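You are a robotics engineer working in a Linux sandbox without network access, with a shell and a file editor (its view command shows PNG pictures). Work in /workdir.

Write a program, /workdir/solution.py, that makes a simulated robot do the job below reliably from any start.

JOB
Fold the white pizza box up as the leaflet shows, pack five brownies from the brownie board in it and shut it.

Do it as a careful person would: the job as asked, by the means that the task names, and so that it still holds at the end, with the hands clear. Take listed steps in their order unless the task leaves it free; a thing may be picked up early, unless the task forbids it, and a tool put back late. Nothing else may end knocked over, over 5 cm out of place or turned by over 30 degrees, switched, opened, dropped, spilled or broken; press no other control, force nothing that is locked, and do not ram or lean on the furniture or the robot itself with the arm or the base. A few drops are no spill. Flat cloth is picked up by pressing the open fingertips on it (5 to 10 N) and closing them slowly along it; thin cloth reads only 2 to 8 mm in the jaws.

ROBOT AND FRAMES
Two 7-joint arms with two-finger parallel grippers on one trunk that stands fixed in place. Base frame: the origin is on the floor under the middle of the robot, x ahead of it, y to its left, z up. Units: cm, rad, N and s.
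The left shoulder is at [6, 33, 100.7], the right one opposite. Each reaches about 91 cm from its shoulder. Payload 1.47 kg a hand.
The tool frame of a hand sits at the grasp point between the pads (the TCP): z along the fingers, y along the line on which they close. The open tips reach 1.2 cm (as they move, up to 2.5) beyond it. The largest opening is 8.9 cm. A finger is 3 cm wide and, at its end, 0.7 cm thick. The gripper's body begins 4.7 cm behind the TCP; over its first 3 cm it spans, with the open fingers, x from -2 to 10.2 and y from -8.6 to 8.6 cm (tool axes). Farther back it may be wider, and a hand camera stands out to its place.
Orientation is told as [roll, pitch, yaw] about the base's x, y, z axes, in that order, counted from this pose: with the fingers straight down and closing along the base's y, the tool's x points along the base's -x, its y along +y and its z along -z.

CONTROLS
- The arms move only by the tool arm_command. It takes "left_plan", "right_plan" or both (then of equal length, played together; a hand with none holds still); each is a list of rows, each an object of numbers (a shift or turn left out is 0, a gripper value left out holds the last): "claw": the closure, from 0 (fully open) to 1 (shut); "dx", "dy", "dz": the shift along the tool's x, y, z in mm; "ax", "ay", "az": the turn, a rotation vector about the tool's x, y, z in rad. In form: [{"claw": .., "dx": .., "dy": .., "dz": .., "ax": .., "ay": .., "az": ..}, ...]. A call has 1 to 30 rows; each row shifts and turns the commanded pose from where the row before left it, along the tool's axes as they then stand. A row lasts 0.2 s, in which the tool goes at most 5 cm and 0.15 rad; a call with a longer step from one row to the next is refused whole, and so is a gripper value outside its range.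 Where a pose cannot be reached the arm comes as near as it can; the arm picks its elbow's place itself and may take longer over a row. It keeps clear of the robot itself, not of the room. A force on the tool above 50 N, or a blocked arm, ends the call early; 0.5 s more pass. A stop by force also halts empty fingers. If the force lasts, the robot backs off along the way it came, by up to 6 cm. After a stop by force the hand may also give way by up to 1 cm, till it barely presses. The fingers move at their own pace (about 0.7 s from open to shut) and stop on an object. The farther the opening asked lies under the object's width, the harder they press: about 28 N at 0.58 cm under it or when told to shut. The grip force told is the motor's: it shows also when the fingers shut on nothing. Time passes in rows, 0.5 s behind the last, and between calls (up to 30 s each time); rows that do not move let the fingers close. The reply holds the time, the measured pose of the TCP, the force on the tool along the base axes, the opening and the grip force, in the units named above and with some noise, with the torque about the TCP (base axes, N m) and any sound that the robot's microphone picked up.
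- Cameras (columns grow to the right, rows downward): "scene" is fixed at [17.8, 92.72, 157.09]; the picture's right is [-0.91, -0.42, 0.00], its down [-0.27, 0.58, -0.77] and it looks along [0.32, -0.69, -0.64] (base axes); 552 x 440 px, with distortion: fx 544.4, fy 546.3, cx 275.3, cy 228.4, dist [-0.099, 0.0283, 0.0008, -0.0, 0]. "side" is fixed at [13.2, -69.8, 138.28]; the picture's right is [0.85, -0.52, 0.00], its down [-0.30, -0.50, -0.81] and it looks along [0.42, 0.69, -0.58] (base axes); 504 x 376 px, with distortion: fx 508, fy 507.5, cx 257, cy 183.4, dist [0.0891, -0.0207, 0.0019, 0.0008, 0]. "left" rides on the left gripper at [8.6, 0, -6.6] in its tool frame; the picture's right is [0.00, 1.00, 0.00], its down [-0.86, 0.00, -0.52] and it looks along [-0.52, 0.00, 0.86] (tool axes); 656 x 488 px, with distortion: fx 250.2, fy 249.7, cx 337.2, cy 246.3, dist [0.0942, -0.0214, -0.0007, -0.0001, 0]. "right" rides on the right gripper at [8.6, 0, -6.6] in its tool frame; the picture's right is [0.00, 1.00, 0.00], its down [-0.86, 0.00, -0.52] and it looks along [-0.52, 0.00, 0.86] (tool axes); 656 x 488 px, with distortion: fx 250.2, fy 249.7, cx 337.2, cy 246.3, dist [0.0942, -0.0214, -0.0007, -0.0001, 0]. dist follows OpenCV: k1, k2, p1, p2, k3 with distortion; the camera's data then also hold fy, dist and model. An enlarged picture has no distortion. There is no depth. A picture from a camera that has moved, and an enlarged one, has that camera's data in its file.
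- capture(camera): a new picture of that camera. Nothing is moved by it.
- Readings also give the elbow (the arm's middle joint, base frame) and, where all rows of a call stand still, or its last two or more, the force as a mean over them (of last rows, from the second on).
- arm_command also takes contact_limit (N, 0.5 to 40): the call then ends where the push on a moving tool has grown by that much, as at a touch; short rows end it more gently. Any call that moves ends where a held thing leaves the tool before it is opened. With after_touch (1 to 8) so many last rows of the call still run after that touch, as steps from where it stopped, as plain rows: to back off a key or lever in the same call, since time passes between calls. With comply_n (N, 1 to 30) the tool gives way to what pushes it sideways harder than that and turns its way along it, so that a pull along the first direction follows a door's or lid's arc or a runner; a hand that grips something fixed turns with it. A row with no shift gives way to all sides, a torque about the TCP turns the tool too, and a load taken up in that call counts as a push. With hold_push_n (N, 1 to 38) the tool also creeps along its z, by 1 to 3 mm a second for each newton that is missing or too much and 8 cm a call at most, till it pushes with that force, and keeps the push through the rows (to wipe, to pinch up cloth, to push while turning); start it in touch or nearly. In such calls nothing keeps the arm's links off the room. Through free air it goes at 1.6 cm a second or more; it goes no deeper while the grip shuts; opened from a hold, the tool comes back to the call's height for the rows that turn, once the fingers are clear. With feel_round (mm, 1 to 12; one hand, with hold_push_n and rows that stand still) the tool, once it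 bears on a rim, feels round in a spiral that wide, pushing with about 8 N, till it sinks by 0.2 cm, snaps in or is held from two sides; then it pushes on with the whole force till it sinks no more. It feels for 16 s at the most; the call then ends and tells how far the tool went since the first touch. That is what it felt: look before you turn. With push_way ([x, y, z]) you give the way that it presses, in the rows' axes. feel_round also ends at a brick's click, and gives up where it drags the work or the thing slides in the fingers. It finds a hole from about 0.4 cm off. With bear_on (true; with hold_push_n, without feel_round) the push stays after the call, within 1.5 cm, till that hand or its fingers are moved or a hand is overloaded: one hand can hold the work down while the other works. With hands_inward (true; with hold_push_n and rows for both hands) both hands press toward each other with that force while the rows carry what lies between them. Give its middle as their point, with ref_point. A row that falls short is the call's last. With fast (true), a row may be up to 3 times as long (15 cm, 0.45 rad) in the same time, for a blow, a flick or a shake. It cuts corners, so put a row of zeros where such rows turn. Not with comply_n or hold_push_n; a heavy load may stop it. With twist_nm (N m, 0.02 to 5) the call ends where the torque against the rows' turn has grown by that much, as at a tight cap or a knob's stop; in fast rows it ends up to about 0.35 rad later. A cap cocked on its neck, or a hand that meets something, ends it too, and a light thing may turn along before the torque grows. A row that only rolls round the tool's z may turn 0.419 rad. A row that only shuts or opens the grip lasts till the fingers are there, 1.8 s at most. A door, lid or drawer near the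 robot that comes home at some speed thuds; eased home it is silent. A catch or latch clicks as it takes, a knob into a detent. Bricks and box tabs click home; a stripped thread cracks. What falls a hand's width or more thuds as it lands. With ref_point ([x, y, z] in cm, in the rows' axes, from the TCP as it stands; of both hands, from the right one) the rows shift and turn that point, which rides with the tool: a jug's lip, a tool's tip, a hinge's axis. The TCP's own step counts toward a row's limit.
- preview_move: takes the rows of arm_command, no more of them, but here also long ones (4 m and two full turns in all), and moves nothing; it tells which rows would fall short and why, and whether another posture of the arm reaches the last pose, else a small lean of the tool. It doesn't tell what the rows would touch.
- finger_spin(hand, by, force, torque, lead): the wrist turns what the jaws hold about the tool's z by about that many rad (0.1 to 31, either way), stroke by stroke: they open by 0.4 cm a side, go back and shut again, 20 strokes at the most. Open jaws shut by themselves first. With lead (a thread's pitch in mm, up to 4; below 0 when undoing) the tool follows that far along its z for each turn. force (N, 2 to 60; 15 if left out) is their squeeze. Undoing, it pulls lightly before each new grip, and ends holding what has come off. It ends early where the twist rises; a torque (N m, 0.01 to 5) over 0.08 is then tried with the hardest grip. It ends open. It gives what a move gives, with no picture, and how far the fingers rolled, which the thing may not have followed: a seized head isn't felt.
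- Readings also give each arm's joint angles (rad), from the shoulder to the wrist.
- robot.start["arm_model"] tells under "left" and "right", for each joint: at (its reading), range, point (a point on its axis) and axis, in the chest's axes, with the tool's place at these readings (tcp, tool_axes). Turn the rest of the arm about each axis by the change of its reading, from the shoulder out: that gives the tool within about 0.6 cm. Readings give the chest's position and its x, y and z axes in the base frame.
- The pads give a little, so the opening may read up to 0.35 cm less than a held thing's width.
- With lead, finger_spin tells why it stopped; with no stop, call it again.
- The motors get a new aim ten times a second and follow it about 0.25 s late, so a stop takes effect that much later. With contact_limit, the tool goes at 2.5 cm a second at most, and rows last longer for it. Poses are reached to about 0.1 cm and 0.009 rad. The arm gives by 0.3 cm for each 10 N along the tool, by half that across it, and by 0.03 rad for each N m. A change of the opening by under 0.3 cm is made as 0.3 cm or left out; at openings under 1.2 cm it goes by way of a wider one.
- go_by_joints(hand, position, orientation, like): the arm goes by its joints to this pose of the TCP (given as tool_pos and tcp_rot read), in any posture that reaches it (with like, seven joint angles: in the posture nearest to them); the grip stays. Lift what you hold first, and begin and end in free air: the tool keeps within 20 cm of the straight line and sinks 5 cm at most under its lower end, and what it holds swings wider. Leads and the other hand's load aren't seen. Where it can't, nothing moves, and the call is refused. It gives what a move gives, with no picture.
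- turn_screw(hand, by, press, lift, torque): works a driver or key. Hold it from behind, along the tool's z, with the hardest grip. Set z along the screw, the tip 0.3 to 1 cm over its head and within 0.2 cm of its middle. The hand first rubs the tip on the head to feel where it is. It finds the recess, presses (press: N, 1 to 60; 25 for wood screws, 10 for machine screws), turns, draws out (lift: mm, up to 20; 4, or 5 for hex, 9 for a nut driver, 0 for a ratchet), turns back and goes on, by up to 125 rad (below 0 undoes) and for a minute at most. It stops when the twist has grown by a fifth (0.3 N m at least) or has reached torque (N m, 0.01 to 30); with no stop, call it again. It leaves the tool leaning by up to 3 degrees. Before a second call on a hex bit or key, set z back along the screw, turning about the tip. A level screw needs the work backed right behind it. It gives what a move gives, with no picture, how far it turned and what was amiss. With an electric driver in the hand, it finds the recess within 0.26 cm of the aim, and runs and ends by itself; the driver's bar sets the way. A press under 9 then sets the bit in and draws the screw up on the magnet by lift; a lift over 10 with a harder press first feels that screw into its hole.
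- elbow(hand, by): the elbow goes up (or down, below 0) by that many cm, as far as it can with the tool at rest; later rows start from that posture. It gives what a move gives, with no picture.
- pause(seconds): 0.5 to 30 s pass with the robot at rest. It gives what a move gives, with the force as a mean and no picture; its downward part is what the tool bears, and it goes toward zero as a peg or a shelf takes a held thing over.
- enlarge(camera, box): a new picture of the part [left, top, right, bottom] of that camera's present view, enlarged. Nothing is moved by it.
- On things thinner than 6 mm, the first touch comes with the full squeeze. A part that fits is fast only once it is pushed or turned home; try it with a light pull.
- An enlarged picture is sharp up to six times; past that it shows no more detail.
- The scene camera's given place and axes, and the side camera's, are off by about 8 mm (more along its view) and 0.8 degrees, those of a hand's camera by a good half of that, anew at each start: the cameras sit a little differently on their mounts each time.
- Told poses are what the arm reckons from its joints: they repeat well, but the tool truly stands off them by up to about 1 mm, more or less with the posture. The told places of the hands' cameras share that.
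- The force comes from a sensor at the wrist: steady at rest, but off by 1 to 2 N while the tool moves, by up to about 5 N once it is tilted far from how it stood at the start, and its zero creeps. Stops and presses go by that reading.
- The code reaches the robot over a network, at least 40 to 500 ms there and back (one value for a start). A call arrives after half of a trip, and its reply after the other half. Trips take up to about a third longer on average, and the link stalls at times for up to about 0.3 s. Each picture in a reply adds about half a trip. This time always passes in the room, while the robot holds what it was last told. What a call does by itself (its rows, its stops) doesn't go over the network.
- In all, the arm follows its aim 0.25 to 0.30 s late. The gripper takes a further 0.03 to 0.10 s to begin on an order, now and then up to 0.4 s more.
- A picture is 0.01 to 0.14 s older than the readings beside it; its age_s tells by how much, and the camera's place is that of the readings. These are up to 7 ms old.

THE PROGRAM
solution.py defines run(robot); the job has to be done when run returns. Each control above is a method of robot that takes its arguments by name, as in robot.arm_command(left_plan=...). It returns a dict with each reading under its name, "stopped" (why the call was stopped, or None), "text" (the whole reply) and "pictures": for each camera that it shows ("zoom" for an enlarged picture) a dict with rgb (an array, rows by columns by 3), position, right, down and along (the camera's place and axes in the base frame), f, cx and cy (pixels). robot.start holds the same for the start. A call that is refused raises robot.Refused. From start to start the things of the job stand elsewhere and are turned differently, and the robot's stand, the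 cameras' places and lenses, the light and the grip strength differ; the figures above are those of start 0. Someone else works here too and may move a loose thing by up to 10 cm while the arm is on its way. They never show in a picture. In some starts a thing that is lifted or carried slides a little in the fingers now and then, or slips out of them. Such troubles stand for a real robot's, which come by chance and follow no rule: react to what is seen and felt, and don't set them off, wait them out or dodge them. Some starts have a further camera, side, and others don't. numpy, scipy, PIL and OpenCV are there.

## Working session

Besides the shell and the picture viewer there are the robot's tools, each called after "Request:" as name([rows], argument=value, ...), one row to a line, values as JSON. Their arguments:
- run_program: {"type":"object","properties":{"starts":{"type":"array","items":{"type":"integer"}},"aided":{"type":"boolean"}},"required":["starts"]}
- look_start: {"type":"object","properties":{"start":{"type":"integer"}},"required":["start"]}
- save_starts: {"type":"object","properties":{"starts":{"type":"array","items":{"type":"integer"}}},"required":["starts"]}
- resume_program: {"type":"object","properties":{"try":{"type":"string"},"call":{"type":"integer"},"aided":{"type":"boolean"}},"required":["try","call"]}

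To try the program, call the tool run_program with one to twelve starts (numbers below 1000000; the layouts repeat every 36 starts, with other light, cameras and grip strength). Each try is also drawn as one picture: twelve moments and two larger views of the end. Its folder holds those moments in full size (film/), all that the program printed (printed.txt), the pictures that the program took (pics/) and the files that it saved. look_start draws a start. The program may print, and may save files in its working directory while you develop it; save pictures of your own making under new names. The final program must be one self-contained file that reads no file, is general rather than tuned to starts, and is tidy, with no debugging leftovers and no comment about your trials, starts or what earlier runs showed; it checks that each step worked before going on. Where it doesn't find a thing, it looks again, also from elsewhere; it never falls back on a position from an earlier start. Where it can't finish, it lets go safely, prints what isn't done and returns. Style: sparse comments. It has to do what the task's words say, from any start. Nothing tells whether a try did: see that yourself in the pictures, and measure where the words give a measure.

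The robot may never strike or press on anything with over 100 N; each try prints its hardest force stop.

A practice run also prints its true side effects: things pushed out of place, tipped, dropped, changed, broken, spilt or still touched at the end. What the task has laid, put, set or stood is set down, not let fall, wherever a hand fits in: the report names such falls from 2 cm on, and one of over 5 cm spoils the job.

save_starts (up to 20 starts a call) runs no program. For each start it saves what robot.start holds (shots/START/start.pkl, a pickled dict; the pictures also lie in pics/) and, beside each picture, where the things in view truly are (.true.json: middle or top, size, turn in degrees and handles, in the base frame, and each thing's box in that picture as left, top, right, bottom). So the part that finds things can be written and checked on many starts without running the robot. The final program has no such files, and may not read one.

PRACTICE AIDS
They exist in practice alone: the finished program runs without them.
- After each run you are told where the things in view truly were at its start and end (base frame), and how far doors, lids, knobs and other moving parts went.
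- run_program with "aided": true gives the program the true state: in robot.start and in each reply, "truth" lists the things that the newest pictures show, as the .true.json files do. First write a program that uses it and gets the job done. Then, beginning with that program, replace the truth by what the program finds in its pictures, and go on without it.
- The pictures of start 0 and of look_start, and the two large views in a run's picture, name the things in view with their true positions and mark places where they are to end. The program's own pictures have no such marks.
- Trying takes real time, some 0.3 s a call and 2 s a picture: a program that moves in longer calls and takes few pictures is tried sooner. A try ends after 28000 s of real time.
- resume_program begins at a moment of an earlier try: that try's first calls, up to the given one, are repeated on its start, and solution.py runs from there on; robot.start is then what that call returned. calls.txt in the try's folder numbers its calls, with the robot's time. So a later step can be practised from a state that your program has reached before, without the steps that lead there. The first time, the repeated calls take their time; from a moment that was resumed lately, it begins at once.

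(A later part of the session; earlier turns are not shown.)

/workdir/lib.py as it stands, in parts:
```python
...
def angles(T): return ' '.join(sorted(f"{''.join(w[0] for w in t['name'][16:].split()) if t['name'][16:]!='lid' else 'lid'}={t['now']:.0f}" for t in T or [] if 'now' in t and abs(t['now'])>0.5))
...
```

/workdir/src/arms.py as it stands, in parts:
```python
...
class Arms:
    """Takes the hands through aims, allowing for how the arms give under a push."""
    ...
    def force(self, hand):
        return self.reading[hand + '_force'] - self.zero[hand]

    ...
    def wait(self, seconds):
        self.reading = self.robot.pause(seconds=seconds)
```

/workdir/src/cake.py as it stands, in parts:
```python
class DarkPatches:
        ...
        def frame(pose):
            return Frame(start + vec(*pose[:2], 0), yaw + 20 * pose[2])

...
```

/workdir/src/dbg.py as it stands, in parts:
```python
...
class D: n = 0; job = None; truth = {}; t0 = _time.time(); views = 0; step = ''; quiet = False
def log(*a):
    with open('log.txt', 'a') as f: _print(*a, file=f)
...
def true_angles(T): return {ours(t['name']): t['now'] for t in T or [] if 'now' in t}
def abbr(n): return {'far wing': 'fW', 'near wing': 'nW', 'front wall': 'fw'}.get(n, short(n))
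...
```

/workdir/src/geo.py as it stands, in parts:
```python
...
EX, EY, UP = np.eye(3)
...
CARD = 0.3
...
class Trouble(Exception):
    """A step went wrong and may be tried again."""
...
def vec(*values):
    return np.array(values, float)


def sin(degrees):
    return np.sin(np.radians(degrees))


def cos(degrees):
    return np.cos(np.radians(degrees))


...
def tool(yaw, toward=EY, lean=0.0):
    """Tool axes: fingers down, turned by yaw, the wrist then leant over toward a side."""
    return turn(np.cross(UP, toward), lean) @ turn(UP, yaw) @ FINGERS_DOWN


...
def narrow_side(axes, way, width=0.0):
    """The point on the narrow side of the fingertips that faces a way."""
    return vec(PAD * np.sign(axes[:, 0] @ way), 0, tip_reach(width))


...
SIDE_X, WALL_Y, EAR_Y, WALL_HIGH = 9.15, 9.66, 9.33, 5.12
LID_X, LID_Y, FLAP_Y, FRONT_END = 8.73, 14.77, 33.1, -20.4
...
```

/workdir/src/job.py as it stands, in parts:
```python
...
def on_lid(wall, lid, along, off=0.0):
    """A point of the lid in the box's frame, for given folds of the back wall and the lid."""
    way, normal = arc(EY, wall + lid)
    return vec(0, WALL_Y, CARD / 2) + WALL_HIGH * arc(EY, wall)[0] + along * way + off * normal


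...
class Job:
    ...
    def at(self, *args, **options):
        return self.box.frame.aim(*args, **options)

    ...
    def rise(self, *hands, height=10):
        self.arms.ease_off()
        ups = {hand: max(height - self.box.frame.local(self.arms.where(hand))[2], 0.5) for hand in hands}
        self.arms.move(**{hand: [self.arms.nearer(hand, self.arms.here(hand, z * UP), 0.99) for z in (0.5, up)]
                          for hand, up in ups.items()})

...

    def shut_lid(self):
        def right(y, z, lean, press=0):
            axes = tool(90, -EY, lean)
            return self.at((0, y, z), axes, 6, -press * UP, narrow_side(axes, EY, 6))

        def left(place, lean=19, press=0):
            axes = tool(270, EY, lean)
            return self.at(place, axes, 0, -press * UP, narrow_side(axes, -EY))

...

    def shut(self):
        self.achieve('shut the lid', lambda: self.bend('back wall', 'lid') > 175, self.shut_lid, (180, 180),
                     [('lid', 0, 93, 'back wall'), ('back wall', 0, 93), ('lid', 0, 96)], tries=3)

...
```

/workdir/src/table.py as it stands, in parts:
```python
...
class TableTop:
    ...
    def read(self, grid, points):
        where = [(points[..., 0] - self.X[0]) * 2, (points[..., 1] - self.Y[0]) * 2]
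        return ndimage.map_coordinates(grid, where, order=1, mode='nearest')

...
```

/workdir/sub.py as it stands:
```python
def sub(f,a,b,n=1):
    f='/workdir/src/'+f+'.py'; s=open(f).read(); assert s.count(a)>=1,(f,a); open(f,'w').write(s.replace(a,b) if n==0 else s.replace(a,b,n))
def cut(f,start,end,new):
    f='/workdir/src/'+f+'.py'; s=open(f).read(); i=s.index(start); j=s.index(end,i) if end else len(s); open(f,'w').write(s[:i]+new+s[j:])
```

```bash
cd /workdir && cut -c1-200 runs/085_start108/log.txt
```

```text
== 15 shut the lid call 358 robot 617s real 0s
[359] 622 l(0.01 33.74 2.78) F(-1 0 0) w0.00 r(0.06 -10.94 1.99) F(0 -1 -0) w5.98 ffe=90 fW=94 flap=48 fw=90 iw=97 nfe=90 nW=94 wt=82  El[17,38,128,-0.4,0.2,0.1] Er[17,-30,128,0.2,0.2,0.2]
[360] 625 l(0.13 18.31 18.72) F(-0 1 -0) w0.00 lid=10  El[4,31,130,-0.2,-0.2,0.3]
[361] 627 l(0.05 5.29 17.46) F(-0 1 0) w0.00 lid=24 
[362] 630 l(0.06 -2.10 9.38) F(-0 1 1) w0.00 lid=71  El[16,30,128,0.0,0.2,0.6]
[363] 632 l(0.15 9.23 5.66) F(0 -4 22) w0.00 bw=86 fbe=89 nbe=89 
[364] 634 r(-0.05 -14.03 6.85) F(0 -0 -0) w5.98 |l F(0 -4 21) lid=76 
[365] 636 r(-0.05 -9.94 5.86) F(1 -3 -2) w5.98 |l F(-2 0 24) flap=87 
PRINT shut the lid: forced
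[366] 638 l(0.14 9.49 5.68) F(-0 -0 5) w0.00 r(-0.08 -9.93 5.89) F(1 -2 -0) w7.53  
[367] 640 l(0.28 9.44 13.88) F(-1 1 0) w0.00 r(-0.20 -9.88 14.01) F(0 0 -0) w7.53 bw=62 flap=49 lid=53  El[8,31,130,-0.2,-0.1,0.6] Er[9,-31,130,0.3,-0.1,0.2]
[368] 643 l(3.13 16.97 16.95) F(-1 0 0) w0.00 r(2.85 -15.03 17.02) F(1 0 -0) w0.00 bw=48 lid=44 
  LOOK True 205/289 15.1s at [44.23  1.31 73.97] -0.2 true ([44.2, 1.2, 74.1], 0.0) bw=51 fbe=89 ffe=90 fs=89 fW=93 flap=46 fw=87 iw=87!97 lid=41!44 nbe=89 nfe=90 ns=90 nW=94 wt=94!82
[371] 662 l(0.17 16.84 17.65) F(-0 0 0) w0.00 r(0.00 -10.94 1.99) F(1 -1 -0) w5.98 fs=89  Er[17,-29,128,0.3,0.2,0.1]
[372] 666 l(0.07 -2.22 9.33) F(-1 0 1) w0.00 lid=76  El[17,30,128,-0.1,0.2,0.7]
[373] 668 l(0.23 9.04 5.76) F(-1 -3 26) w0.00 bw=86 lid=80 
[374] 670 r(-0.11 -13.99 6.84) F(0 -0 -0) w5.98 |l F(-1 -2 25)  
[375] 673 r(-0.09 -10.36 5.86) F(-2 -13 1) w5.98 |l F(-3 4 27) flap=72 
PRINT shut the lid: the flap does not go in
[376] 674 l(0.34 9.42 5.86) F(-2 0 7) w0.00 r(-0.13 -10.34 5.86) F(0 -2 -1) w7.53 lid=75 
[377] 675 l(0.42 9.41 13.85) F(-1 1 -0) w0.00 r(-0.23 -10.32 14.06) F(0 -0 -0) w7.53 bw=61 flap=49 lid=56 nW=92  El[8,30,130,-0.4,-0.1,0.8] Er[9,-31,130,0.4,-0.1,0.1]
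[378] 678 l(3.11 16.94 16.86) F(-1 0 0) w0.00 r(2.90 -14.97 17.03) F(1 0 0) w0.00 bw=49 lid=49 
[379] 680 straighten left[ 0.3 -0.1  0.   2.2  0.   1.   0.3] l(3.15 16.89 16.85) F(-1 0 0) w0.00 r(2.90 -14.96 17.04) F(0 0 -0) w0.00
  LOOK True 169/230 15.5s at [44.25  2.03 73.97] -0.6 true ([44.2, 2.0, 74.1], -1.0) bw=50 fbe=89 ffe=89 fs=89 fW=93 flap=45!48 fw=75!90 iw=85 lid=47 nbe=87 nfe=90 ns=90 nW=92 wt=93!82
[382] 700 l(0.14 15.74 17.70) F(-1 0 0) w0.00 r(-0.06 -10.81 1.97) F(1 -0 -0) w6.05 ns=89  Er[17,-29,128,0.4,0.2,0.1]
   BOX MOVED [44.2, 2.1, 74.1] -1.0 -> [45.5, 0.2, 74.7] -4.0
[383] 703 l(1.54 3.35 15.65) F(-1 2 2) w0.00 |r F(0 -4 0) bw=66 fW=90 lid=58 stopped in row 10 (left hand): the force on the tool passed its limit at 68 N (the reading
PRINT shut the lid: stopped in row 10 (left hand): the force on the tool passed its limit at 68 N (the readings are from after the stop)
[384] 704 l(1.59 3.29 15.44) F(-1 3 2) w0.00 r(0.51 -12.84 1.95) F(1 -3 -2) w6.96  
[385] 705 l(1.59 3.21 15.68) F(-0 0 0) w0.00 r(0.29 -12.80 14.00) F(0 -0 -0) w6.96   Er[8,-32,130,0.3,-0.1,-0.0]
[386] 708 l(3.03 16.95 16.77) F(-1 0 -0) w0.00 r(2.84 -14.86 17.00) F(0 0 -0) w0.00 bw=48 lid=49 
  LOOK True 121/173 14.3s at [45.71  0.04 73.97] -3.7 true ([45.6, -0.3, 74.1], -3.0) bw=53!48 fbe=92 ffe=95!90 fs=88 fW=93 flap=45!48 fw=79!90 iw=85!97 lid=45!49 nbe=96 nfe=95 ns=89 nW=92 wt=93!82
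PRINT Stopped: could not shut the lid. Not done: shut the lid
[389] 724 l(0.59 18.87 16.55) F(-0 0 0) w0.00 r(1.91 -12.73 16.97) F(0 -0 -0) w0.00  
[390] 726 l(0.63 18.78 16.83) F(-1 0 0) w0.00 r(1.71 -12.68 17.41) F(0 0 -0) w0.00  
== end call 390 robot 726s real 206s
```

```bash
cd /workdir && cat sub.py && cat > /tmp/e.py <<'E'
import sys; sys.path.insert(0,'/workdir')
from sub import *
s=open('/workdir/src/job.py').read()
a=s.index('    def shut_lid(self):'); b=s.index('    def shut(self):')
new='''    def at_front(self, y, z, lean, press=0):
        """The open right fingers, their narrow sides toward the front wall."""
        axes = tool(90, -EY, lean)
        return self.at((0, y, z), axes, 6, -press * UP, narrow_side(axes, EY, 6))

    def at_back(self, place, lean=19, push=(0, 0, 0)):
        """The shut left fingers, their narrow side toward the lid."""
        axes = tool(270, EY, lean)
        return self.at(place, axes, 0, push, narrow_side(axes, -EY))

    def at_lid(self, lid, along, press=0, wall=90):
        return self.at_back(on_lid(wall, lid, along, -CARD / 2), push=-press * UP)

    def bring_lid_over(self):
        """With the right hand as a backstop, the left one bends the lid over and holds it close to its crease."""
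        def under_edge(angle, lean):
            return self.at_back(on_lid(angle, 0, FLAP_Y - LID_Y, -CARD / 2) - 3 * vec(0, sin(lean), cos(lean)), lean)

        move, wall, lid = self.arms.move, self.box.angles['back wall'], self.box.angles['lid']
        backstop = [self.at_front(*args) for args in ((-13, 12, 10), (-11.5, 8, 30), (-10.6, 3, 30), (-9.85, 3, 30))]
        if wall + lid < 70:
            _, y, z = on_lid(wall, lid, FLAP_Y - LID_Y)
            low = max(z - 3.5, 0.5)
            way = ((38, 18, 10), (39, low + 7, 35), (37, low + 2, 35), (y + 0.5, low, 35))
            move(right=backstop, left=[self.at_back((0, y, z), lean) for y, z, lean in way])
            rising = ((12, 35), (25, 35), (35, 30), (45, 25), (55, 20), (65, 19), (70, 19))
            move(left=[under_edge(angle, lean) for angle, lean in rising if angle > wall + lid], step=3)
            move(left=[self.at_lid(*args) for args in ((0, 15, 0, 75), (0, 14, 0, 89), (15, 14), (25, 14))], step=3)
            move(left=[self.at_lid(angle, 14) for angle in (35, 45, 55, 65, 71)], step=2)
            move(left=[self.at_lid(71, *args) for args in ((10,), (6,), (4,), (2.6, 4), (2, 15))], step=1.5)
        else:
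            # The wings of a lid that is bent already clear the ears only if the wall is pushed upright first.
            move(right=backstop, left=[self.at_back((0, y, z)) for y, z in ((19, 19), (16, 3.5))])
            upright = [self.at_back((0, WALL_Y + CARD / 2, z), push=-4 * EY) for z in (3.5, 4.9)]
            move(left=upright + [self.at_lid(50, 0.9), self.at_lid(62, 1.5, 6)], step=0.8)
        # The last stroke goes forward, or the box would stand tipped back with its front raised.
        move(left=self.at_back(on_lid(90, 71, 2.3, -CARD / 2) - 0.3 * EY, push=(0, -4, -15)), step=0.4)
        self.box.angles.update({'back wall': 50, 'lid': 45})

    def tuck_flap(self):
        """The right hand pushes the flap in over the front wall and guides it while the left one closes the lid."""
        move = self.arms.move
        move(right=[self.at_front(-12.8, 4, 25), self.at_front(-12.6, 7.4, 10)], step=2)
        inward = ((-11, 7.5), (-10.2, 7), (-9.3, 6.7), (-8.4, 6.5))
        move(right=[self.at_front(y, z, 10) for y, z in inward], step=0.5)
        if self.arms.force('right') @ self.box.frame.axes[:, 1] < -9:
            raise Trouble('the flap does not go in')
        move(right=self.at_front(-8.4, 5.65, 10, 8), step=0.5, rest=2)
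        move(left=[self.at_lid(71, 3.3, 3), self.at_lid(71, 12)], step=2)
        for angle in (74, 77, 80, 83):
            move(left=self.at_lid(angle, 12))
            if np.linalg.norm(self.arms.force('left')) > 28:
                raise Trouble('the lid is caught')
        move(right=[self.at_front(*args) for args in ((-8.6, 6.2, 10), (-12, 9, 15), (-15, 13, 10))])

    def shut_lid(self):
        self.bring_lid_over()
        self.tuck_flap()
        self.arms.move(left=[self.at_lid(88, 12), self.at_lid(90, 12, 8)], step=0.5)
        self.arms.wait(4)
        self.box.angles.update({'back wall': 90, 'lid': 90, 'flap': 88, 'near wing': 90, 'far wing': 90})
        self.rise('left', height=12)

'''
open('/workdir/src/job.py','w').write(s[:a]+new+s[b:])
E
python3 /tmp/e.py; cat > src/patch.py <<'E'

_mv = Arms.move
def mv(s, *a, **k):
    out = _mv(s, *a, **k)
    if D.step == 'shut the lid' and s.reading.get('truth'):
        b = [t for t in s.reading['truth'] if t['name'] == 'white pizza box']; A = true_angles(s.reading['truth'])
        if b: log('       ', b[0]['centre'], *[f'{abbr(k)}={A[k]:.1f}' for k in ('back wall', 'lid', 'flap') if k in A])
    r = k.get('right')
    if isinstance(r, list) and len(r) == 4 and k.get('step') == .5:
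        D.k = getattr(D, 'k', 0) + 1
        if D.k <= 2: raise Trouble('forced')
    return out
Arms.move = mv
E
./M from=081_start108:15
```

```text
def sub(f,a,b,n=1):
    f='/workdir/src/'+f+'.py'; s=open(f).read(); assert s.count(a)>=1,(f,a); open(f,'w').write(s.replace(a,b) if n==0 else s.replace(a,b,n))
def cut(f,start,end,new):
    f='/workdir/src/'+f+'.py'; s=open(f).read(); i=s.index(start); j=s.index(end,i) if end else len(s); open(f,'w').write(s[:i]+new+s[j:])
resume 081_start108 call 358
Tue Dec 29 12:02:00 2026
```

Request:
resume_program(try="081_start108", call=358, aided=true)

```text
start 108: the program ran to its end; ended at 776 s after 50 calls; force stops 0; side effects: sale board was pushed out of place; picture: runs/086_start108/film.png
truly, at the start (base frame, cm): white pizza box middle [52.9, -4.7, 74.2], turned -4.0 degrees; brownie middle [63.2, -29.9, 76.1], turned 69.0 degrees; white pizza box inside top [53.0, -4.6, 74.3], turned -4.0 degrees; brownie middle [52.3, -32.7, 76.1], turned 60.0 degrees; brownie middle [46.3, -25.8, 76.2], turned 64.0 degrees; brownie middle [59.9, -36.5, 76.0], turned 62.0 degrees; brownie middle [55.5, -26.2, 76.2], turned 67.0 degrees; brownie board middle [53.9, -29.4, 74.7], turned 64.0 degrees; white pizza box left side middle [41.3, -3.9, 74.2], turned to -0.0 degrees (shut 90.0, open 0.0); white pizza box left back ear middle [42.2, 8.2, 74.1], turned to 0.0 degrees (shut 90.0, open 0.0); white pizza box back wall middle [53.8, 7.4, 74.1], turned to 0.0 degrees (shut 90.0, open 0.0); white pizza box inner wall middle [51.6, -22.7, 74.1], turned to -0.0 degrees (shut 90.0, open 0.0); white pizza box left front ear middle [40.4, -16.1, 74.2], turned to -0.0 degrees (shut 90.0, open 0.0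); white pizza box front wall middle [52.0, -16.9, 74.2], turned to 0.0 degrees (shut 90.0, open 0.0); white pizza box right side middle [64.6, -5.6, 74.2], turned to 0.0 degrees (shut 90.0, open 0.0); white pizza box wall top middle [51.8, -19.8, 74.2], turned to -0.0 degrees (shut 90.0, open 0.0)
truly, at the end (base frame, cm): white pizza box middle [43.6, -16.8, 74.1], turned -2.0 degrees; brownie middle [48.7, -12.5, 75.2], turned 89.0 degrees; white pizza box inside top [43.6, -16.7, 74.3], turned -2.0 degrees; brownie middle [48.3, -18.8, 75.2], turned 88.0 degrees; brownie middle [43.5, -15.4, 75.2], turned 88.0 degrees; brownie middle [38.2, -12.1, 75.2], turned 87.0 degrees; brownie middle [38.2, -18.4, 75.2], turned 87.0 degrees; white pizza box lid flap middle [44.0, -4.9, 97.8], turned to 43.8 degrees (shut 90.0, open 0.0); white pizza box wall top middle [43.2, -26.2, 79.3], turned to 82.4 degrees (shut 90.0, open 0.0); white pizza box lid middle [44.0, -3.7, 87.2], turned to 40.1 degrees (shut 90.0, open 0.0); white pizza box left lid wing middle [35.4, -5.4, 87.5], turned to 93.3 degrees (shut 90.0, open 0.0); white pizza box right lid wing middle [52.5, -5.9, 87.5], turned to 93.6 degrees (shut 90.0, open 0.0); white pizza box inner wall middle [43.3, -25.8, 76.8], turned to 96.8 degrees (shut 90.0, open 0.0); white pizza box front wall middle [43.2, -26.5, 76.7], turned to 89.5 degrees (shut 90.0, open 0.0); white pizza box left side middle [34.4, -16.5, 76.7], turned to 88.9 degrees (shut 90.0, open 0.0); white pizza box right front ear middle [49.5, -26.4, 76.8], turned to 89.6 degrees (shut 90.0, open 0.0)
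truly, parts that move: white pizza box left side turns from 90 (shut) to 0 (open) degrees: -0 at the start, -0 to 88.9 on the way, 88.9 at the end; white pizza box left back ear turns from 90 (shut) to 0 (open) degrees: 0 at the start, 0 to 101.4 on the way, 90.5 at the end; white pizza box back wall turns from 90 (shut) to 0 (open) degrees: 0 at the start, 0 to 90.9 on the way, 59 at the end; white pizza box inner wall turns from 90 (shut) to 0 (open) degrees: -0 at the start, -0 to 97 on the way, 96.8 at the end; white pizza box left front ear turns from 90 (shut) to 0 (open) degrees: -0 at the start, -0 to 89.6 on the way, 89.6 at the end; white pizza box front wall turns from 90 (shut) to 0 (open) degrees: 0 at the start, 0 to 90.5 on the way, 89.5 at the end; white pizza box right side turns from 90 (shut) to 0 (open) degrees: 0 at the start, 0 to 89.2 on the way, 88.9 at the end; white pizza box wall top turns from 90 (shut) to 0 (open) degrees: -0 at the start, -0 to 82.4 on the way, 82.4 at the end
shut the lid: forced
shut the lid: forced
Stopped: the box was lost from sight. Not done: shut the lid
```

```bash
cd /workdir && cut -c1-130 runs/086_start108/log.txt | sed -n '9,$p' | sed 's/ w0.00//; s/  E[lr].*//' | awk '/^     /{printf "  %s",$0; next}{printf "\n%s",$0}' | tr -s ' '
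```

```text
 [44.3, 0.8, 74.1] lid=70.5 flap=47.9
[363] 633 l(0.22 9.14 5.71) F(-1 -4 23) bw=86 fbe=89 nbe=89 [44.3, 0.8, 74.3] bw=85.8 flap=47.2
[364] 634 l(0.21 8.68 5.66) F(1 3 18) bw=90 [44.3, 0.8, 74.1] bw=90.5 flap=47.2
[365] 636 r(-0.02 -13.98 6.85) F(0 -0 -1) w5.98 |l F(2 3 17) [44.3, 0.8, 74.1] bw=90.5 lid=71.9 flap=47.2
[366] 638 r(-0.07 -9.91 5.82) F(0 -3 -3) w5.98 |l F(-0 5 20) flap=96 [44.3, 0.8, 74.1] bw=90.5 flap=95.5
PRINT shut the lid: forced
[367] 640 l(0.19 8.87 5.74) F(-3 2 6) r(-0.09 -9.94 5.85) F(2 -2 -1) w7.53 flap=93 [44.3, 0.8, 74.1] bw=88.6 lid=70.6 flap=93.0
[368] 642 l(0.24 8.81 13.90) F(-0 0 1) r(-0.21 -9.95 13.99) F(0 -0 -1) w7.53 bw=65 flap=52 lid=50 [44.3, 0.8, 74.1] bw=65.1 lid=50.1 flap=51.7
[369] 645 l(3.06 16.92 16.94) F(-0 0 1) r(2.90 -14.98 17.09) F(0 0 -0) w0.00 bw=50 lid=41 [44.3, 0.8, 74.1] bw=49.9 lid=41.2 flap=51.7
 LOOK True 202/292 15.1s at [44.27 0.92 73.97] -0.3 true ([44.3, 0.8, 74.1], 0.0) bw=53!50 fbe=91 ffe=90 fs=89 fW=93 flap=45!52 
[372] 665 l(0.09 17.34 3.01) F(-0 0 0) r(-0.05 -10.86 2.01) F(0 -0 -0) w5.98 [44.2, 1.0, 74.1] bw=48.0 lid=39.9
[373] 669 l(0.07 10.31 5.31) F(0 11 1) |r F(-0 -10 -1) bw=90 [44.3, 0.6, 75.3] bw=90.5 lid=40.2
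[374] 670 l(0.01 9.69 4.84) F(2 23 2) |r F(-2 -21 1) fbe=98 nbe=98 [44.3, -0.1, 75.1] bw=90.8 lid=40.2
 BOX MOVED [44.3, -0.1, 75.1] 0.0 -> [44.0, -3.0, 74.1] 0.0
[375] 672 r(-0.07 -13.90 6.38) F(0 -0 -0) w5.98 bw=76 fbe=89 nbe=91 stopped in row 4 (right hand): the held thing left the tool; t
[376] 672 l(-0.39 8.46 4.75) F(-0 1 1) r(-0.01 -14.18 6.88) F(0 -0 -1) w5.98 bw=73 [44.0, -3.2, 74.1] bw=73.2 lid=41.9
[377] 675 r(-0.01 -9.92 5.98) F(0 -0 -0) w5.98 fs=89 [44.0, -3.4, 74.1] bw=71.7 lid=41.9
PRINT shut the lid: forced
[378] 676 l(-0.28 8.37 4.61) F(-0 1 0) r(0.03 -10.01 6.11) F(0 -0 -0) w7.53 bw=71 [44.1, -3.5, 74.1] bw=70.8 lid=41.9
[379] 678 l(-0.22 8.28 13.91) F(-0 0 0) r(-0.04 -10.15 14.18) F(0 0 -0) w7.53 bw=56 [44.1, -3.6, 74.1] bw=56.1 lid=41.0 flap=51.5
[380] 681 l(3.10 17.01 16.91) F(-1 0 0) r(2.95 -15.21 17.08) F(-0 -0 -0) w0.00 bw=49 [44.1, -3.6, 74.1] bw=48.9 lid=40.2 flap=51.5
 LOOK True 170/233 13.1s at [44.06 -3.69 73.97] -0.7 true ([44.1, -3.6, 74.1], -1.0) bw=49 fbe=88 ffe=91 fs=89 fW=92 flap=45!52 f
[383] 698 l(0.06 17.36 2.91) F(-1 0 0) r(0.03 -11.05 2.07) F(0 -0 -0) w5.98 [44.1, -3.6, 74.1] bw=48.9 lid=40.2
[384] 702 l(0.12 10.28 5.22) F(0 10 1) |r F(-0 -9 -0) bw=90 [44.1, -4.1, 75.2] bw=90.5 lid=40.0
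[385] 704 l(0.04 9.68 4.65) F(1 20 1) |r F(-1 -20 -0) fbe=101 nbe=101 [44.0, -4.8, 74.9] bw=90.9 lid=40.0
 BOX MOVED [44.0, -4.8, 74.9] 0.0 -> [43.6, -7.3, 74.1] -1.0
[386] 705 r(-0.00 -14.08 6.97) F(1 0 -0) w5.92 bw=78 fbe=89 nbe=91 [43.6, -7.3, 74.1] bw=78.2 lid=41.2
[387] 708 r(0.02 -9.90 6.08) F(1 -0 -0) w5.92 [43.6, -7.3, 74.1] bw=77.7 lid=41.2
[388] 710 r(-0.29 -9.99 4.70) F(1 -0 -0) w5.92 [43.6, -7.3, 74.1] bw=77.7 lid=41.2
 BOX MOVED [43.6, -7.3, 74.1] -1.0 -> [43.7, -15.3, 74.1] -2.0
[389] 712 l(0.14 -0.29 8.75) F(-1 3 1) bw=76 lid=30 ns=89 [43.7, -15.3, 74.1] bw=75.5 lid=30.2
[390] 712 l(0.30 -0.37 8.41) F(-1 5 5) [43.7, -15.3, 74.1] bw=77.0 lid=28.8
[391] 713 l(0.24 -0.57 7.72) F(-0 3 3) bw=78 lid=26 [43.7, -15.7, 74.1] bw=78.4 lid=26.2
[392] 714 l(0.25 -0.69 7.04) F(-0 3 3) bw=76 [43.7, -16.2, 74.1] bw=76.0 lid=27.4
[393] 715 l(0.14 -0.81 6.34) F(-0 2 2) [43.6, -16.7, 74.1] bw=74.6 lid=28.1
[394] 716 r(0.03 -16.55 12.60) F(0 0 -0) w5.92 bw=71 flap=43 lid=39 [43.6, -16.7, 74.1] bw=71.3 lid=39.4 flap=43.4
[395] 718 l(0.00 -0.81 4.57) F(-2 4 9) bw=77 lid=43 [43.6, -16.8, 74.1] bw=76.6 lid=42.9 flap=43.8
[397] 724 l(0.13 -0.81 11.86) F(-1 0 0) bw=59 [43.6, -16.8, 74.1] bw=59.0 lid=41.9 flap=43.8
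[398] 727 l(3.19 17.07 16.92) F(-1 0 0) r(3.04 -15.10 17.07) F(0 -0 -0) w0.00 lid=40 [43.6, -16.8, 74.1] lid=40.1 flap=43.8
 LOOK False 47/339 14.1s at [44.06 -3.69 73.97] -0.7 true ([43.6, -16.8, 74.1], -2.0) bw=90 fbe=88 ffe=91 fs=89 fW=90!94 flap=88!
[401] 743 l(7.08 16.82 16.95) F(-1 0 0) r(7.00 -15.13 17.10) F(1 0 0) w0.00 [43.6, -16.8, 74.1] lid=40.1 flap=43.8
 LOOK False 44/344 14.2s at [44.06 -3.69 73.97] -0.7 true ([43.6, -16.8, 74.1], -2.0) bw=90 fbe=88 ffe=91 fs=89 fW=90!94 flap=88!
[404] 760 l(-0.84 16.94 16.90) F(-1 0 0) r(-0.98 -15.13 17.12) F(0 -0 -0) w0.00 [43.6, -16.8, 74.1] lid=40.1 flap=43.8
 LOOK False 38/271 13.8s at [44.06 -3.69 73.97] -0.7 true ([43.6, -16.8, 74.1], -2.0) bw=90 fbe=88 ffe=91 fs=89 fW=90!94 flap=88!
PRINT Stopped: the box was lost from sight. Not done: shut the lid
[407] 775 l(-0.74 16.96 16.79) F(-1 0 0) r(-0.96 -15.25 17.21) F(0 -0 -0) w0.00 [43.6, -16.8, 74.1] lid=40.1 flap=43.8
[408] 776 l(-0.60 16.89 17.16) F(-1 0 0) r(-0.95 -15.36 17.81) F(0 0 -0) w0.00 [43.6, -16.8, 74.1] lid=40.1 flap=43.8
== end call 408 robot 776s real 315s
```

```bash
cd /workdir && cat > /tmp/e.py <<'E'
import sys; sys.path.insert(0,'/workdir')
from sub import *
cut('job',"            # The wings of a lid that is bent already","        # The last stroke goes forward",'''            # The wings of a lid that is bent already clear the ears only if the wall comes upright first.
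            behind = on_lid(wall, lid, 1.2, -2.5)
            move(right=backstop, left=[self.at_back((0, 19, 19)), self.at_back(behind)])
            upright = [self.at_lid(lid, 1.2, wall=angle) for angle in np.linspace(wall, 90, 6)]
            move(left=upright + [self.at_lid(max(lid, 55), 1.4, 3), self.at_lid(max(lid, 63), 1.8, 8)], step=0.6)
''')
sub('job','''        self.box.angles.update({'back wall': 50, 'lid': 45})
''','''        self.box.angles.update({'back wall': 50, 'lid': 42})
        if self.arms.force('left')[2] < 6:
            raise Trouble('the lid is not under the fingers')
''')
E
python3 /tmp/e.py; ./M from=081_start108:15
```

```text
resume 081_start108 call 358
Tue Dec 29 12:09:30 2026
```

Request:
resume_program(try="081_start108", call=358, aided=true)

```text
start 108: the program ran to its end; ended at 731 s after 40 calls; force stops 0; side effects: none; picture: runs/087_start108/film.png
truly, at the start (base frame, cm): white pizza box middle [52.9, -4.7, 74.2], turned -4.0 degrees; brownie middle [63.2, -29.9, 76.1], turned 69.0 degrees; white pizza box inside top [53.0, -4.6, 74.3], turned -4.0 degrees; brownie middle [52.3, -32.7, 76.1], turned 60.0 degrees; brownie middle [46.3, -25.8, 76.2], turned 64.0 degrees; brownie middle [59.9, -36.5, 76.0], turned 62.0 degrees; brownie middle [55.5, -26.2, 76.2], turned 67.0 degrees; brownie board middle [53.9, -29.4, 74.7], turned 64.0 degrees; white pizza box left side middle [41.3, -3.9, 74.2], turned to -0.0 degrees (shut 90.0, open 0.0); white pizza box left back ear middle [42.2, 8.2, 74.1], turned to 0.0 degrees (shut 90.0, open 0.0); white pizza box back wall middle [53.8, 7.4, 74.1], turned to 0.0 degrees (shut 90.0, open 0.0); white pizza box inner wall middle [51.6, -22.7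, 74.1], turned to -0.0 degrees (shut 90.0, open 0.0); white pizza box left front ear middle [40.4, -16.1, 74.2], turned to -0.0 degrees (shut 90.0, open 0.0); white pizza box front wall middle [52.0, -16.9, 74.2], turned to 0.0 degrees (shut 90.0, open 0.0); white pizza box right side middle [64.6, -5.6, 74.2], turned to 0.0 degrees (shut 90.0, open 0.0); white pizza box wall top middle [51.8, -19.8, 74.2], turned to -0.0 degrees (shut 90.0, open 0.0)
truly, at the end (base frame, cm): white pizza box middle [44.2, -0.6, 74.1], turned -1.0 degrees; brownie middle [49.1, 3.2, 75.2], turned 89.0 degrees; white pizza box inside top [44.3, -0.4, 74.3], turned -1.0 degrees; brownie middle [49.0, -3.6, 75.2], turned 89.0 degrees; brownie middle [44.1, -0.3, 75.2], turned 89.0 degrees; brownie middle [39.0, 3.3, 75.2], turned 89.0 degrees; brownie middle [39.0, -3.6, 75.2], turned 89.0 degrees; white pizza box lid middle [44.4, 11.8, 87.2], turned to 42.9 degrees (shut 90.0, open 0.0); white pizza box lid flap middle [44.4, 9.3, 97.1], turned to 67.0 degrees (shut 90.0, open 0.0); white pizza box right lid wing middle [53.0, 9.7, 87.5], turned to 93.6 degrees (shut 90.0, open 0.0); white pizza box left lid wing middle [35.8, 9.9, 87.5], turned to 93.3 degrees (shut 90.0, open 0.0); white pizza box wall top middle [44.1, -9.9, 79.3], turned to 82.3 degrees (shut 90.0, open 0.0); white pizza box front wall middle [44.1, -10.3, 76.7], turned to 89.5 degrees (shut 90.0, open 0.0); white pizza box inner wall middle [44.1, -9.6, 76.8], turned to 96.8 degrees (shut 90.0, open 0.0); white pizza box right front ear middle [50.4, -10.0, 76.8], turned to 89.6 degrees (shut 90.0, open 0.0); white pizza box back wall middle [44.4, 10.7, 76.1], turned to 50.2 degrees (shut 90.0, open 0.0)
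truly, parts that move: white pizza box left side turns from 90 (shut) to 0 (open) degrees: -0 at the start, -0 to -0 on the way, -0 at the end; white pizza box left back ear turns from 90 (shut) to 0 (open) degrees: 0 at the start, 0 to 108.2 on the way, 99 at the end; white pizza box back wall turns from 90 (shut) to 0 (open) degrees: 0 at the start, 0 to 91.2 on the way, 50.2 at the end; white pizza box inner wall turns from 90 (shut) to 0 (open) degrees: -0 at the start, -0 to 97 on the way, 96.8 at the end; white pizza box left front ear turns from 90 (shut) to 0 (open) degrees: -0 at the start, -0 to 89.6 on the way, 89.6 at the end; white pizza box front wall turns from 90 (shut) to 0 (open) degrees: 0 at the start, 0 to 90.5 on the way, 89.5 at the end; white pizza box right side turns from 90 (shut) to 0 (open) degrees: 0 at the start, 0 to 89.2 on the way, 88.9 at the end; white pizza box wall top turns from 90 (shut) to 0 (open) degrees: -0 at the start, -0 to 82.3 on the way, 82.3 at the end
shut the lid: forced
shut the lid: forced
shut the lid: the lid is caught
Stopped: could not shut the lid. Not done: shut the lid
```

```bash
cd /workdir && cut -c1-130 runs/087_start108/log.txt | sed -n '10,$p' | sed 's/ w0.00//; s/  E[lr].*//' | awk '/^     /{printf "  %s",$0; next}{printf "\n%s",$0}' | tr -s ' '
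```

```text
[363] 632 l(0.15 9.23 5.66) F(0 -4 22) bw=86 fbe=89 nbe=89 [44.2, 0.8, 74.2] bw=85.7 flap=47.3
[364] 634 l(0.15 8.80 5.63) F(1 4 18) bw=90 [44.2, 0.8, 74.1] bw=90.5 flap=47.3
[365] 635 r(-0.01 -13.96 6.89) F(0 0 -0) w5.98 |l F(1 4 18) [44.2, 0.8, 74.1] bw=90.5 lid=72.2 flap=47.3
[366] 638 r(-0.06 -9.89 5.88) F(0 -3 -2) w5.98 |l F(-1 5 20) flap=96 [44.2, 0.8, 74.1] bw=90.5 flap=95.8
PRINT shut the lid: forced
[367] 639 l(0.14 9.09 5.70) F(-2 2 5) r(-0.10 -9.90 5.90) F(1 -2 -0) w7.53 g0.6 bw=87 flap=92 [44.2, 0.8, 74.1] bw=87.3 flap=92.1
[368] 641 l(0.21 9.09 13.93) F(-1 0 0) r(-0.22 -9.90 13.99) F(0 -0 -1) w7.49 bw=65 flap=51 lid=50 [44.2, 0.9, 74.1] bw=64.9 lid=49.6 flap=51.3
[369] 644 l(3.16 17.00 16.93) F(-0 0 0) r(2.85 -15.00 17.05) F(0 0 -0) w0.00 bw=50 lid=41 [44.2, 0.9, 74.1] bw=50.0 lid=41.4 flap=51.2
 LOOK True 195/280 13.5s at [44.22 0.98 73.97] -0.3 true ([44.2, 0.9, 74.1], 0.0) bw=52 fbe=90 ffe=90 fs=89 fW=94 flap=45!51 fw=
[372] 662 l(0.07 16.66 4.81) F(-0 0 0) r(-0.01 -10.92 1.95) F(0 -1 -1) w5.98 [44.2, 1.0, 74.1] bw=48.1 lid=40.1
[373] 666 l(0.03 9.62 5.38) F(1 4 4) bw=90 lid=71 [44.2, 0.9, 74.1] bw=90.5 lid=70.8 flap=51.1
[374] 668 l(0.08 8.93 5.44) F(-1 12 16) |r F(-1 -7 -0) fbe=103 nbe=103 [44.2, 0.6, 74.1] bw=91.0 lid=72.0 flap=51.0
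[375] 669 r(-0.02 -13.94 6.84) F(0 0 -0) w5.98 |l F(-0 4 14) fbe=106 nbe=106 [44.1, 0.2, 74.1] bw=91.1 lid=71.4 flap=51.0
[376] 672 r(-0.04 -9.76 5.84) F(0 -3 -1) w5.98 |l F(-2 6 16) fbe=100 flap=109 lid=68 nbe=101 [44.1, 0.2, 74.1] bw=90.9 lid=68.2 flap=109.3
PRINT shut the lid: forced
[377] 673 l(0.09 8.52 5.56) F(-4 3 6) r(-0.07 -9.67 5.89) F(1 -2 -0) w7.53 fbe=92 nbe=92 [44.2, 0.2, 74.1] bw=90.5 lid=67.6 flap=109.5
[378] 674 l(0.18 8.46 13.84) F(-0 0 -0) r(-0.18 -9.59 13.94) F(0 -0 -1) w7.49 bw=64 fbe=89 flap=59 lid=49 [44.2, 0.2, 74.1] bw=64.4 lid=49.2 flap=58.9
[379] 677 l(3.14 16.96 16.87) F(-0 0 0) r(2.86 -14.92 17.00) F(0 0 -0) w0.00 bw=50 lid=41 [44.2, 0.2, 74.1] bw=49.5 lid=40.6 flap=58.8
 LOOK True 183/275 13.0s at [44.22 0.34 73.97] -0.3 true ([44.2, 0.2, 74.1], 0.0) bw=52 fbe=91 ffe=91 fs=89 fW=94 flap=46!59 fw=
[382] 695 l(0.11 16.61 4.79) F(-1 0 0) r(-0.05 -10.85 2.00) F(0 -1 -0) w6.05 nbe=89 [44.2, 0.4, 74.1] bw=48.9 lid=40.2
[383] 699 l(0.04 9.61 5.37) F(-1 6 5) bw=90 lid=70 [44.2, 0.3, 74.1] bw=90.5 lid=70.4 flap=58.7
[384] 700 l(0.12 8.98 5.37) F(-1 14 14) |r F(-0 -8 0) fbe=108 nbe=108 [44.3, -0.1, 74.1] bw=91.2 lid=72.2 flap=58.7
[385] 702 r(-0.07 -13.96 6.82) F(0 0 -0) w5.98 |l F(-0 5 12) [44.2, -0.6, 74.1] bw=91.1 lid=71.5 flap=58.7
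[386] 704 r(-0.06 -9.74 5.93) F(1 -2 -1) w5.98 |l F(-1 6 14) fbe=102 flap=115 nbe=102 [44.2, -0.7, 74.1] bw=90.9 lid=69.6 flap=114.8
[387] 706 r(-0.14 -9.72 5.09) F(-1 -3 10) w6.09 g2.9 |l F(0 5 12) fbe=99 nbe=99 [44.2, -0.7, 74.1] bw=90.8 lid=71.7 flap=115.1
[388] 708 l(0.09 -0.41 8.84) F(-1 2 2) |r F(-1 -3 10) flap=111 [44.2, -0.7, 74.1] bw=90.1 lid=69.2 flap=111.0
[389] 709 l(0.11 -0.60 8.30) F(-2 2 4) |r F(-1 -3 10) flap=115 lid=72 [44.2, -0.7, 74.1] bw=90.2 lid=72.5 flap=114.8
[390] 710 l(0.11 -0.64 8.14) F(-5 6 14) |r F(-1 -4 10) [44.2, -0.7, 74.1] bw=90.1 lid=73.4 flap=115.3
[391] 711 l(0.12 -0.67 8.05) F(-11 11 25) |r F(-1 -4 9) lid=74 [44.2, -0.7, 74.1] bw=89.7 lid=74.5 flap=115.0
PRINT shut the lid: the lid is caught
[392] 712 l(0.23 -0.79 7.98) F(-1 2 2) r(-0.25 -9.70 5.00) F(0 -2 -1) w7.59 lid=77 [44.2, -0.6, 74.1] bw=88.7 lid=76.6 flap=114.2
[393] 713 l(0.37 -0.92 13.88) F(-1 1 0) r(-0.36 -9.62 14.02) F(0 0 -0) w7.59 fs=89 flap=67 lid=60 [44.2, -0.6, 74.1] lid=60.5 flap=67.2
[394] 716 l(3.16 16.90 16.92) F(-1 0 0) r(2.94 -14.92 16.97) F(0 0 -0) w0.00 bw=50 lid=43 [44.2, -0.6, 74.1] bw=50.2 lid=42.9 flap=67.0
 LOOK True 189/260 11.7s at [44.27 -0.49 73.97] -0.9 true ([44.2, -0.6, 74.1], -1.0) bw=53 fbe=90 ffe=91 fs=89 fW=94 flap=46!67 f
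PRINT Stopped: could not shut the lid. Not done: shut the lid
[397] 730 l(3.02 17.63 16.82) F(-1 0 0) r(2.92 -14.06 16.96) F(0 0 -0) w0.00 [44.2, -0.6, 74.1] bw=50.2 lid=42.9 flap=67.0
[398] 731 l(3.19 17.45 17.27) F(-1 0 0) r(2.77 -14.02 17.47) F(1 0 -0) w0.00 [44.2, -0.6, 74.1] bw=50.2 lid=42.9 flap=67.0
== end call 398 robot 731s real 221s
```

```bash
cd /workdir && ls && cat src/patch.py && wc -l src/*.py && cat M
```

```text
B
L
M
S
T
__pycache__
cam.py
e.py
e_close.py
e_keep.py
fitk.py
lib.py
load.py
mock.py
ops.py
p.py
pics
runs
shots
show.py
solution.py
src
start0
sub.py
t1.py
t_cake.py
t_find.py
t_fol.py
t_fol2.py
t_fp.py
t_hue.py
t_level.py
t_res.py
t_tab.py
top.py
tr.py
v

_mv = Arms.move
def mv(s, *a, **k):
    out = _mv(s, *a, **k)
    if D.step == 'shut the lid' and s.reading.get('truth'):
        b = [t for t in s.reading['truth'] if t['name'] == 'white pizza box']; A = true_angles(s.reading['truth'])
        if b: log('       ', b[0]['centre'], *[f'{abbr(k)}={A[k]:.1f}' for k in ('back wall', 'lid', 'flap') if k in A])
    r = k.get('right')
    if isinstance(r, list) and len(r) == 4 and k.get('step') == .5:
        D.k = getattr(D, 'k', 0) + 1
        if D.k <= 2: raise Trouble('forced')
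    return out
Arms.move = mv
  211 src/arms.py
   73 src/cake.py
  116 src/dbg.py
  258 src/eyes.py
  171 src/geo.py
  842 src/job.py
   13 src/patch.py
   56 src/table.py
 1740 total
#!/usr/bin/env python3
# ./M [final] [cheat=0/1/2] [last=N] [from=RUN:STEP]   builds solution.py
import sys,pickle,glob,os,time,zlib,base64
os.chdir('/workdir'); o=dict(a.split('=') for a in sys.argv[1:] if '=' in a)
src=''.join(open(f'src/{x}.py').read() for x in ('geo','eyes','table','cake','arms','job'))
if 'final' not in sys.argv:
    res=None
    if 'from' in o:
        r,i=o['from'].split(':'); d=glob.glob(f'runs/{r}*')[0]; f=open(d+'/state.pkl','rb')
        while True:
            st=pickle.load(f)
            if st['index']==int(i): break
        res=base64.b64encode(zlib.compress(pickle.dumps(st))); print('resume',os.path.basename(d),'call',st['n'])
    src+=f"\nRESUME={res!r}\nCHEAT={o.get('cheat',0)}\nLAST={o.get('last',99)}\n"+open('src/dbg.py').read()
    if os.path.exists('src/patch.py'): src+=open('src/patch.py').read()
compile(src,'s','exec'); open('solution.py','w').write(src); print(time.ctime())
```

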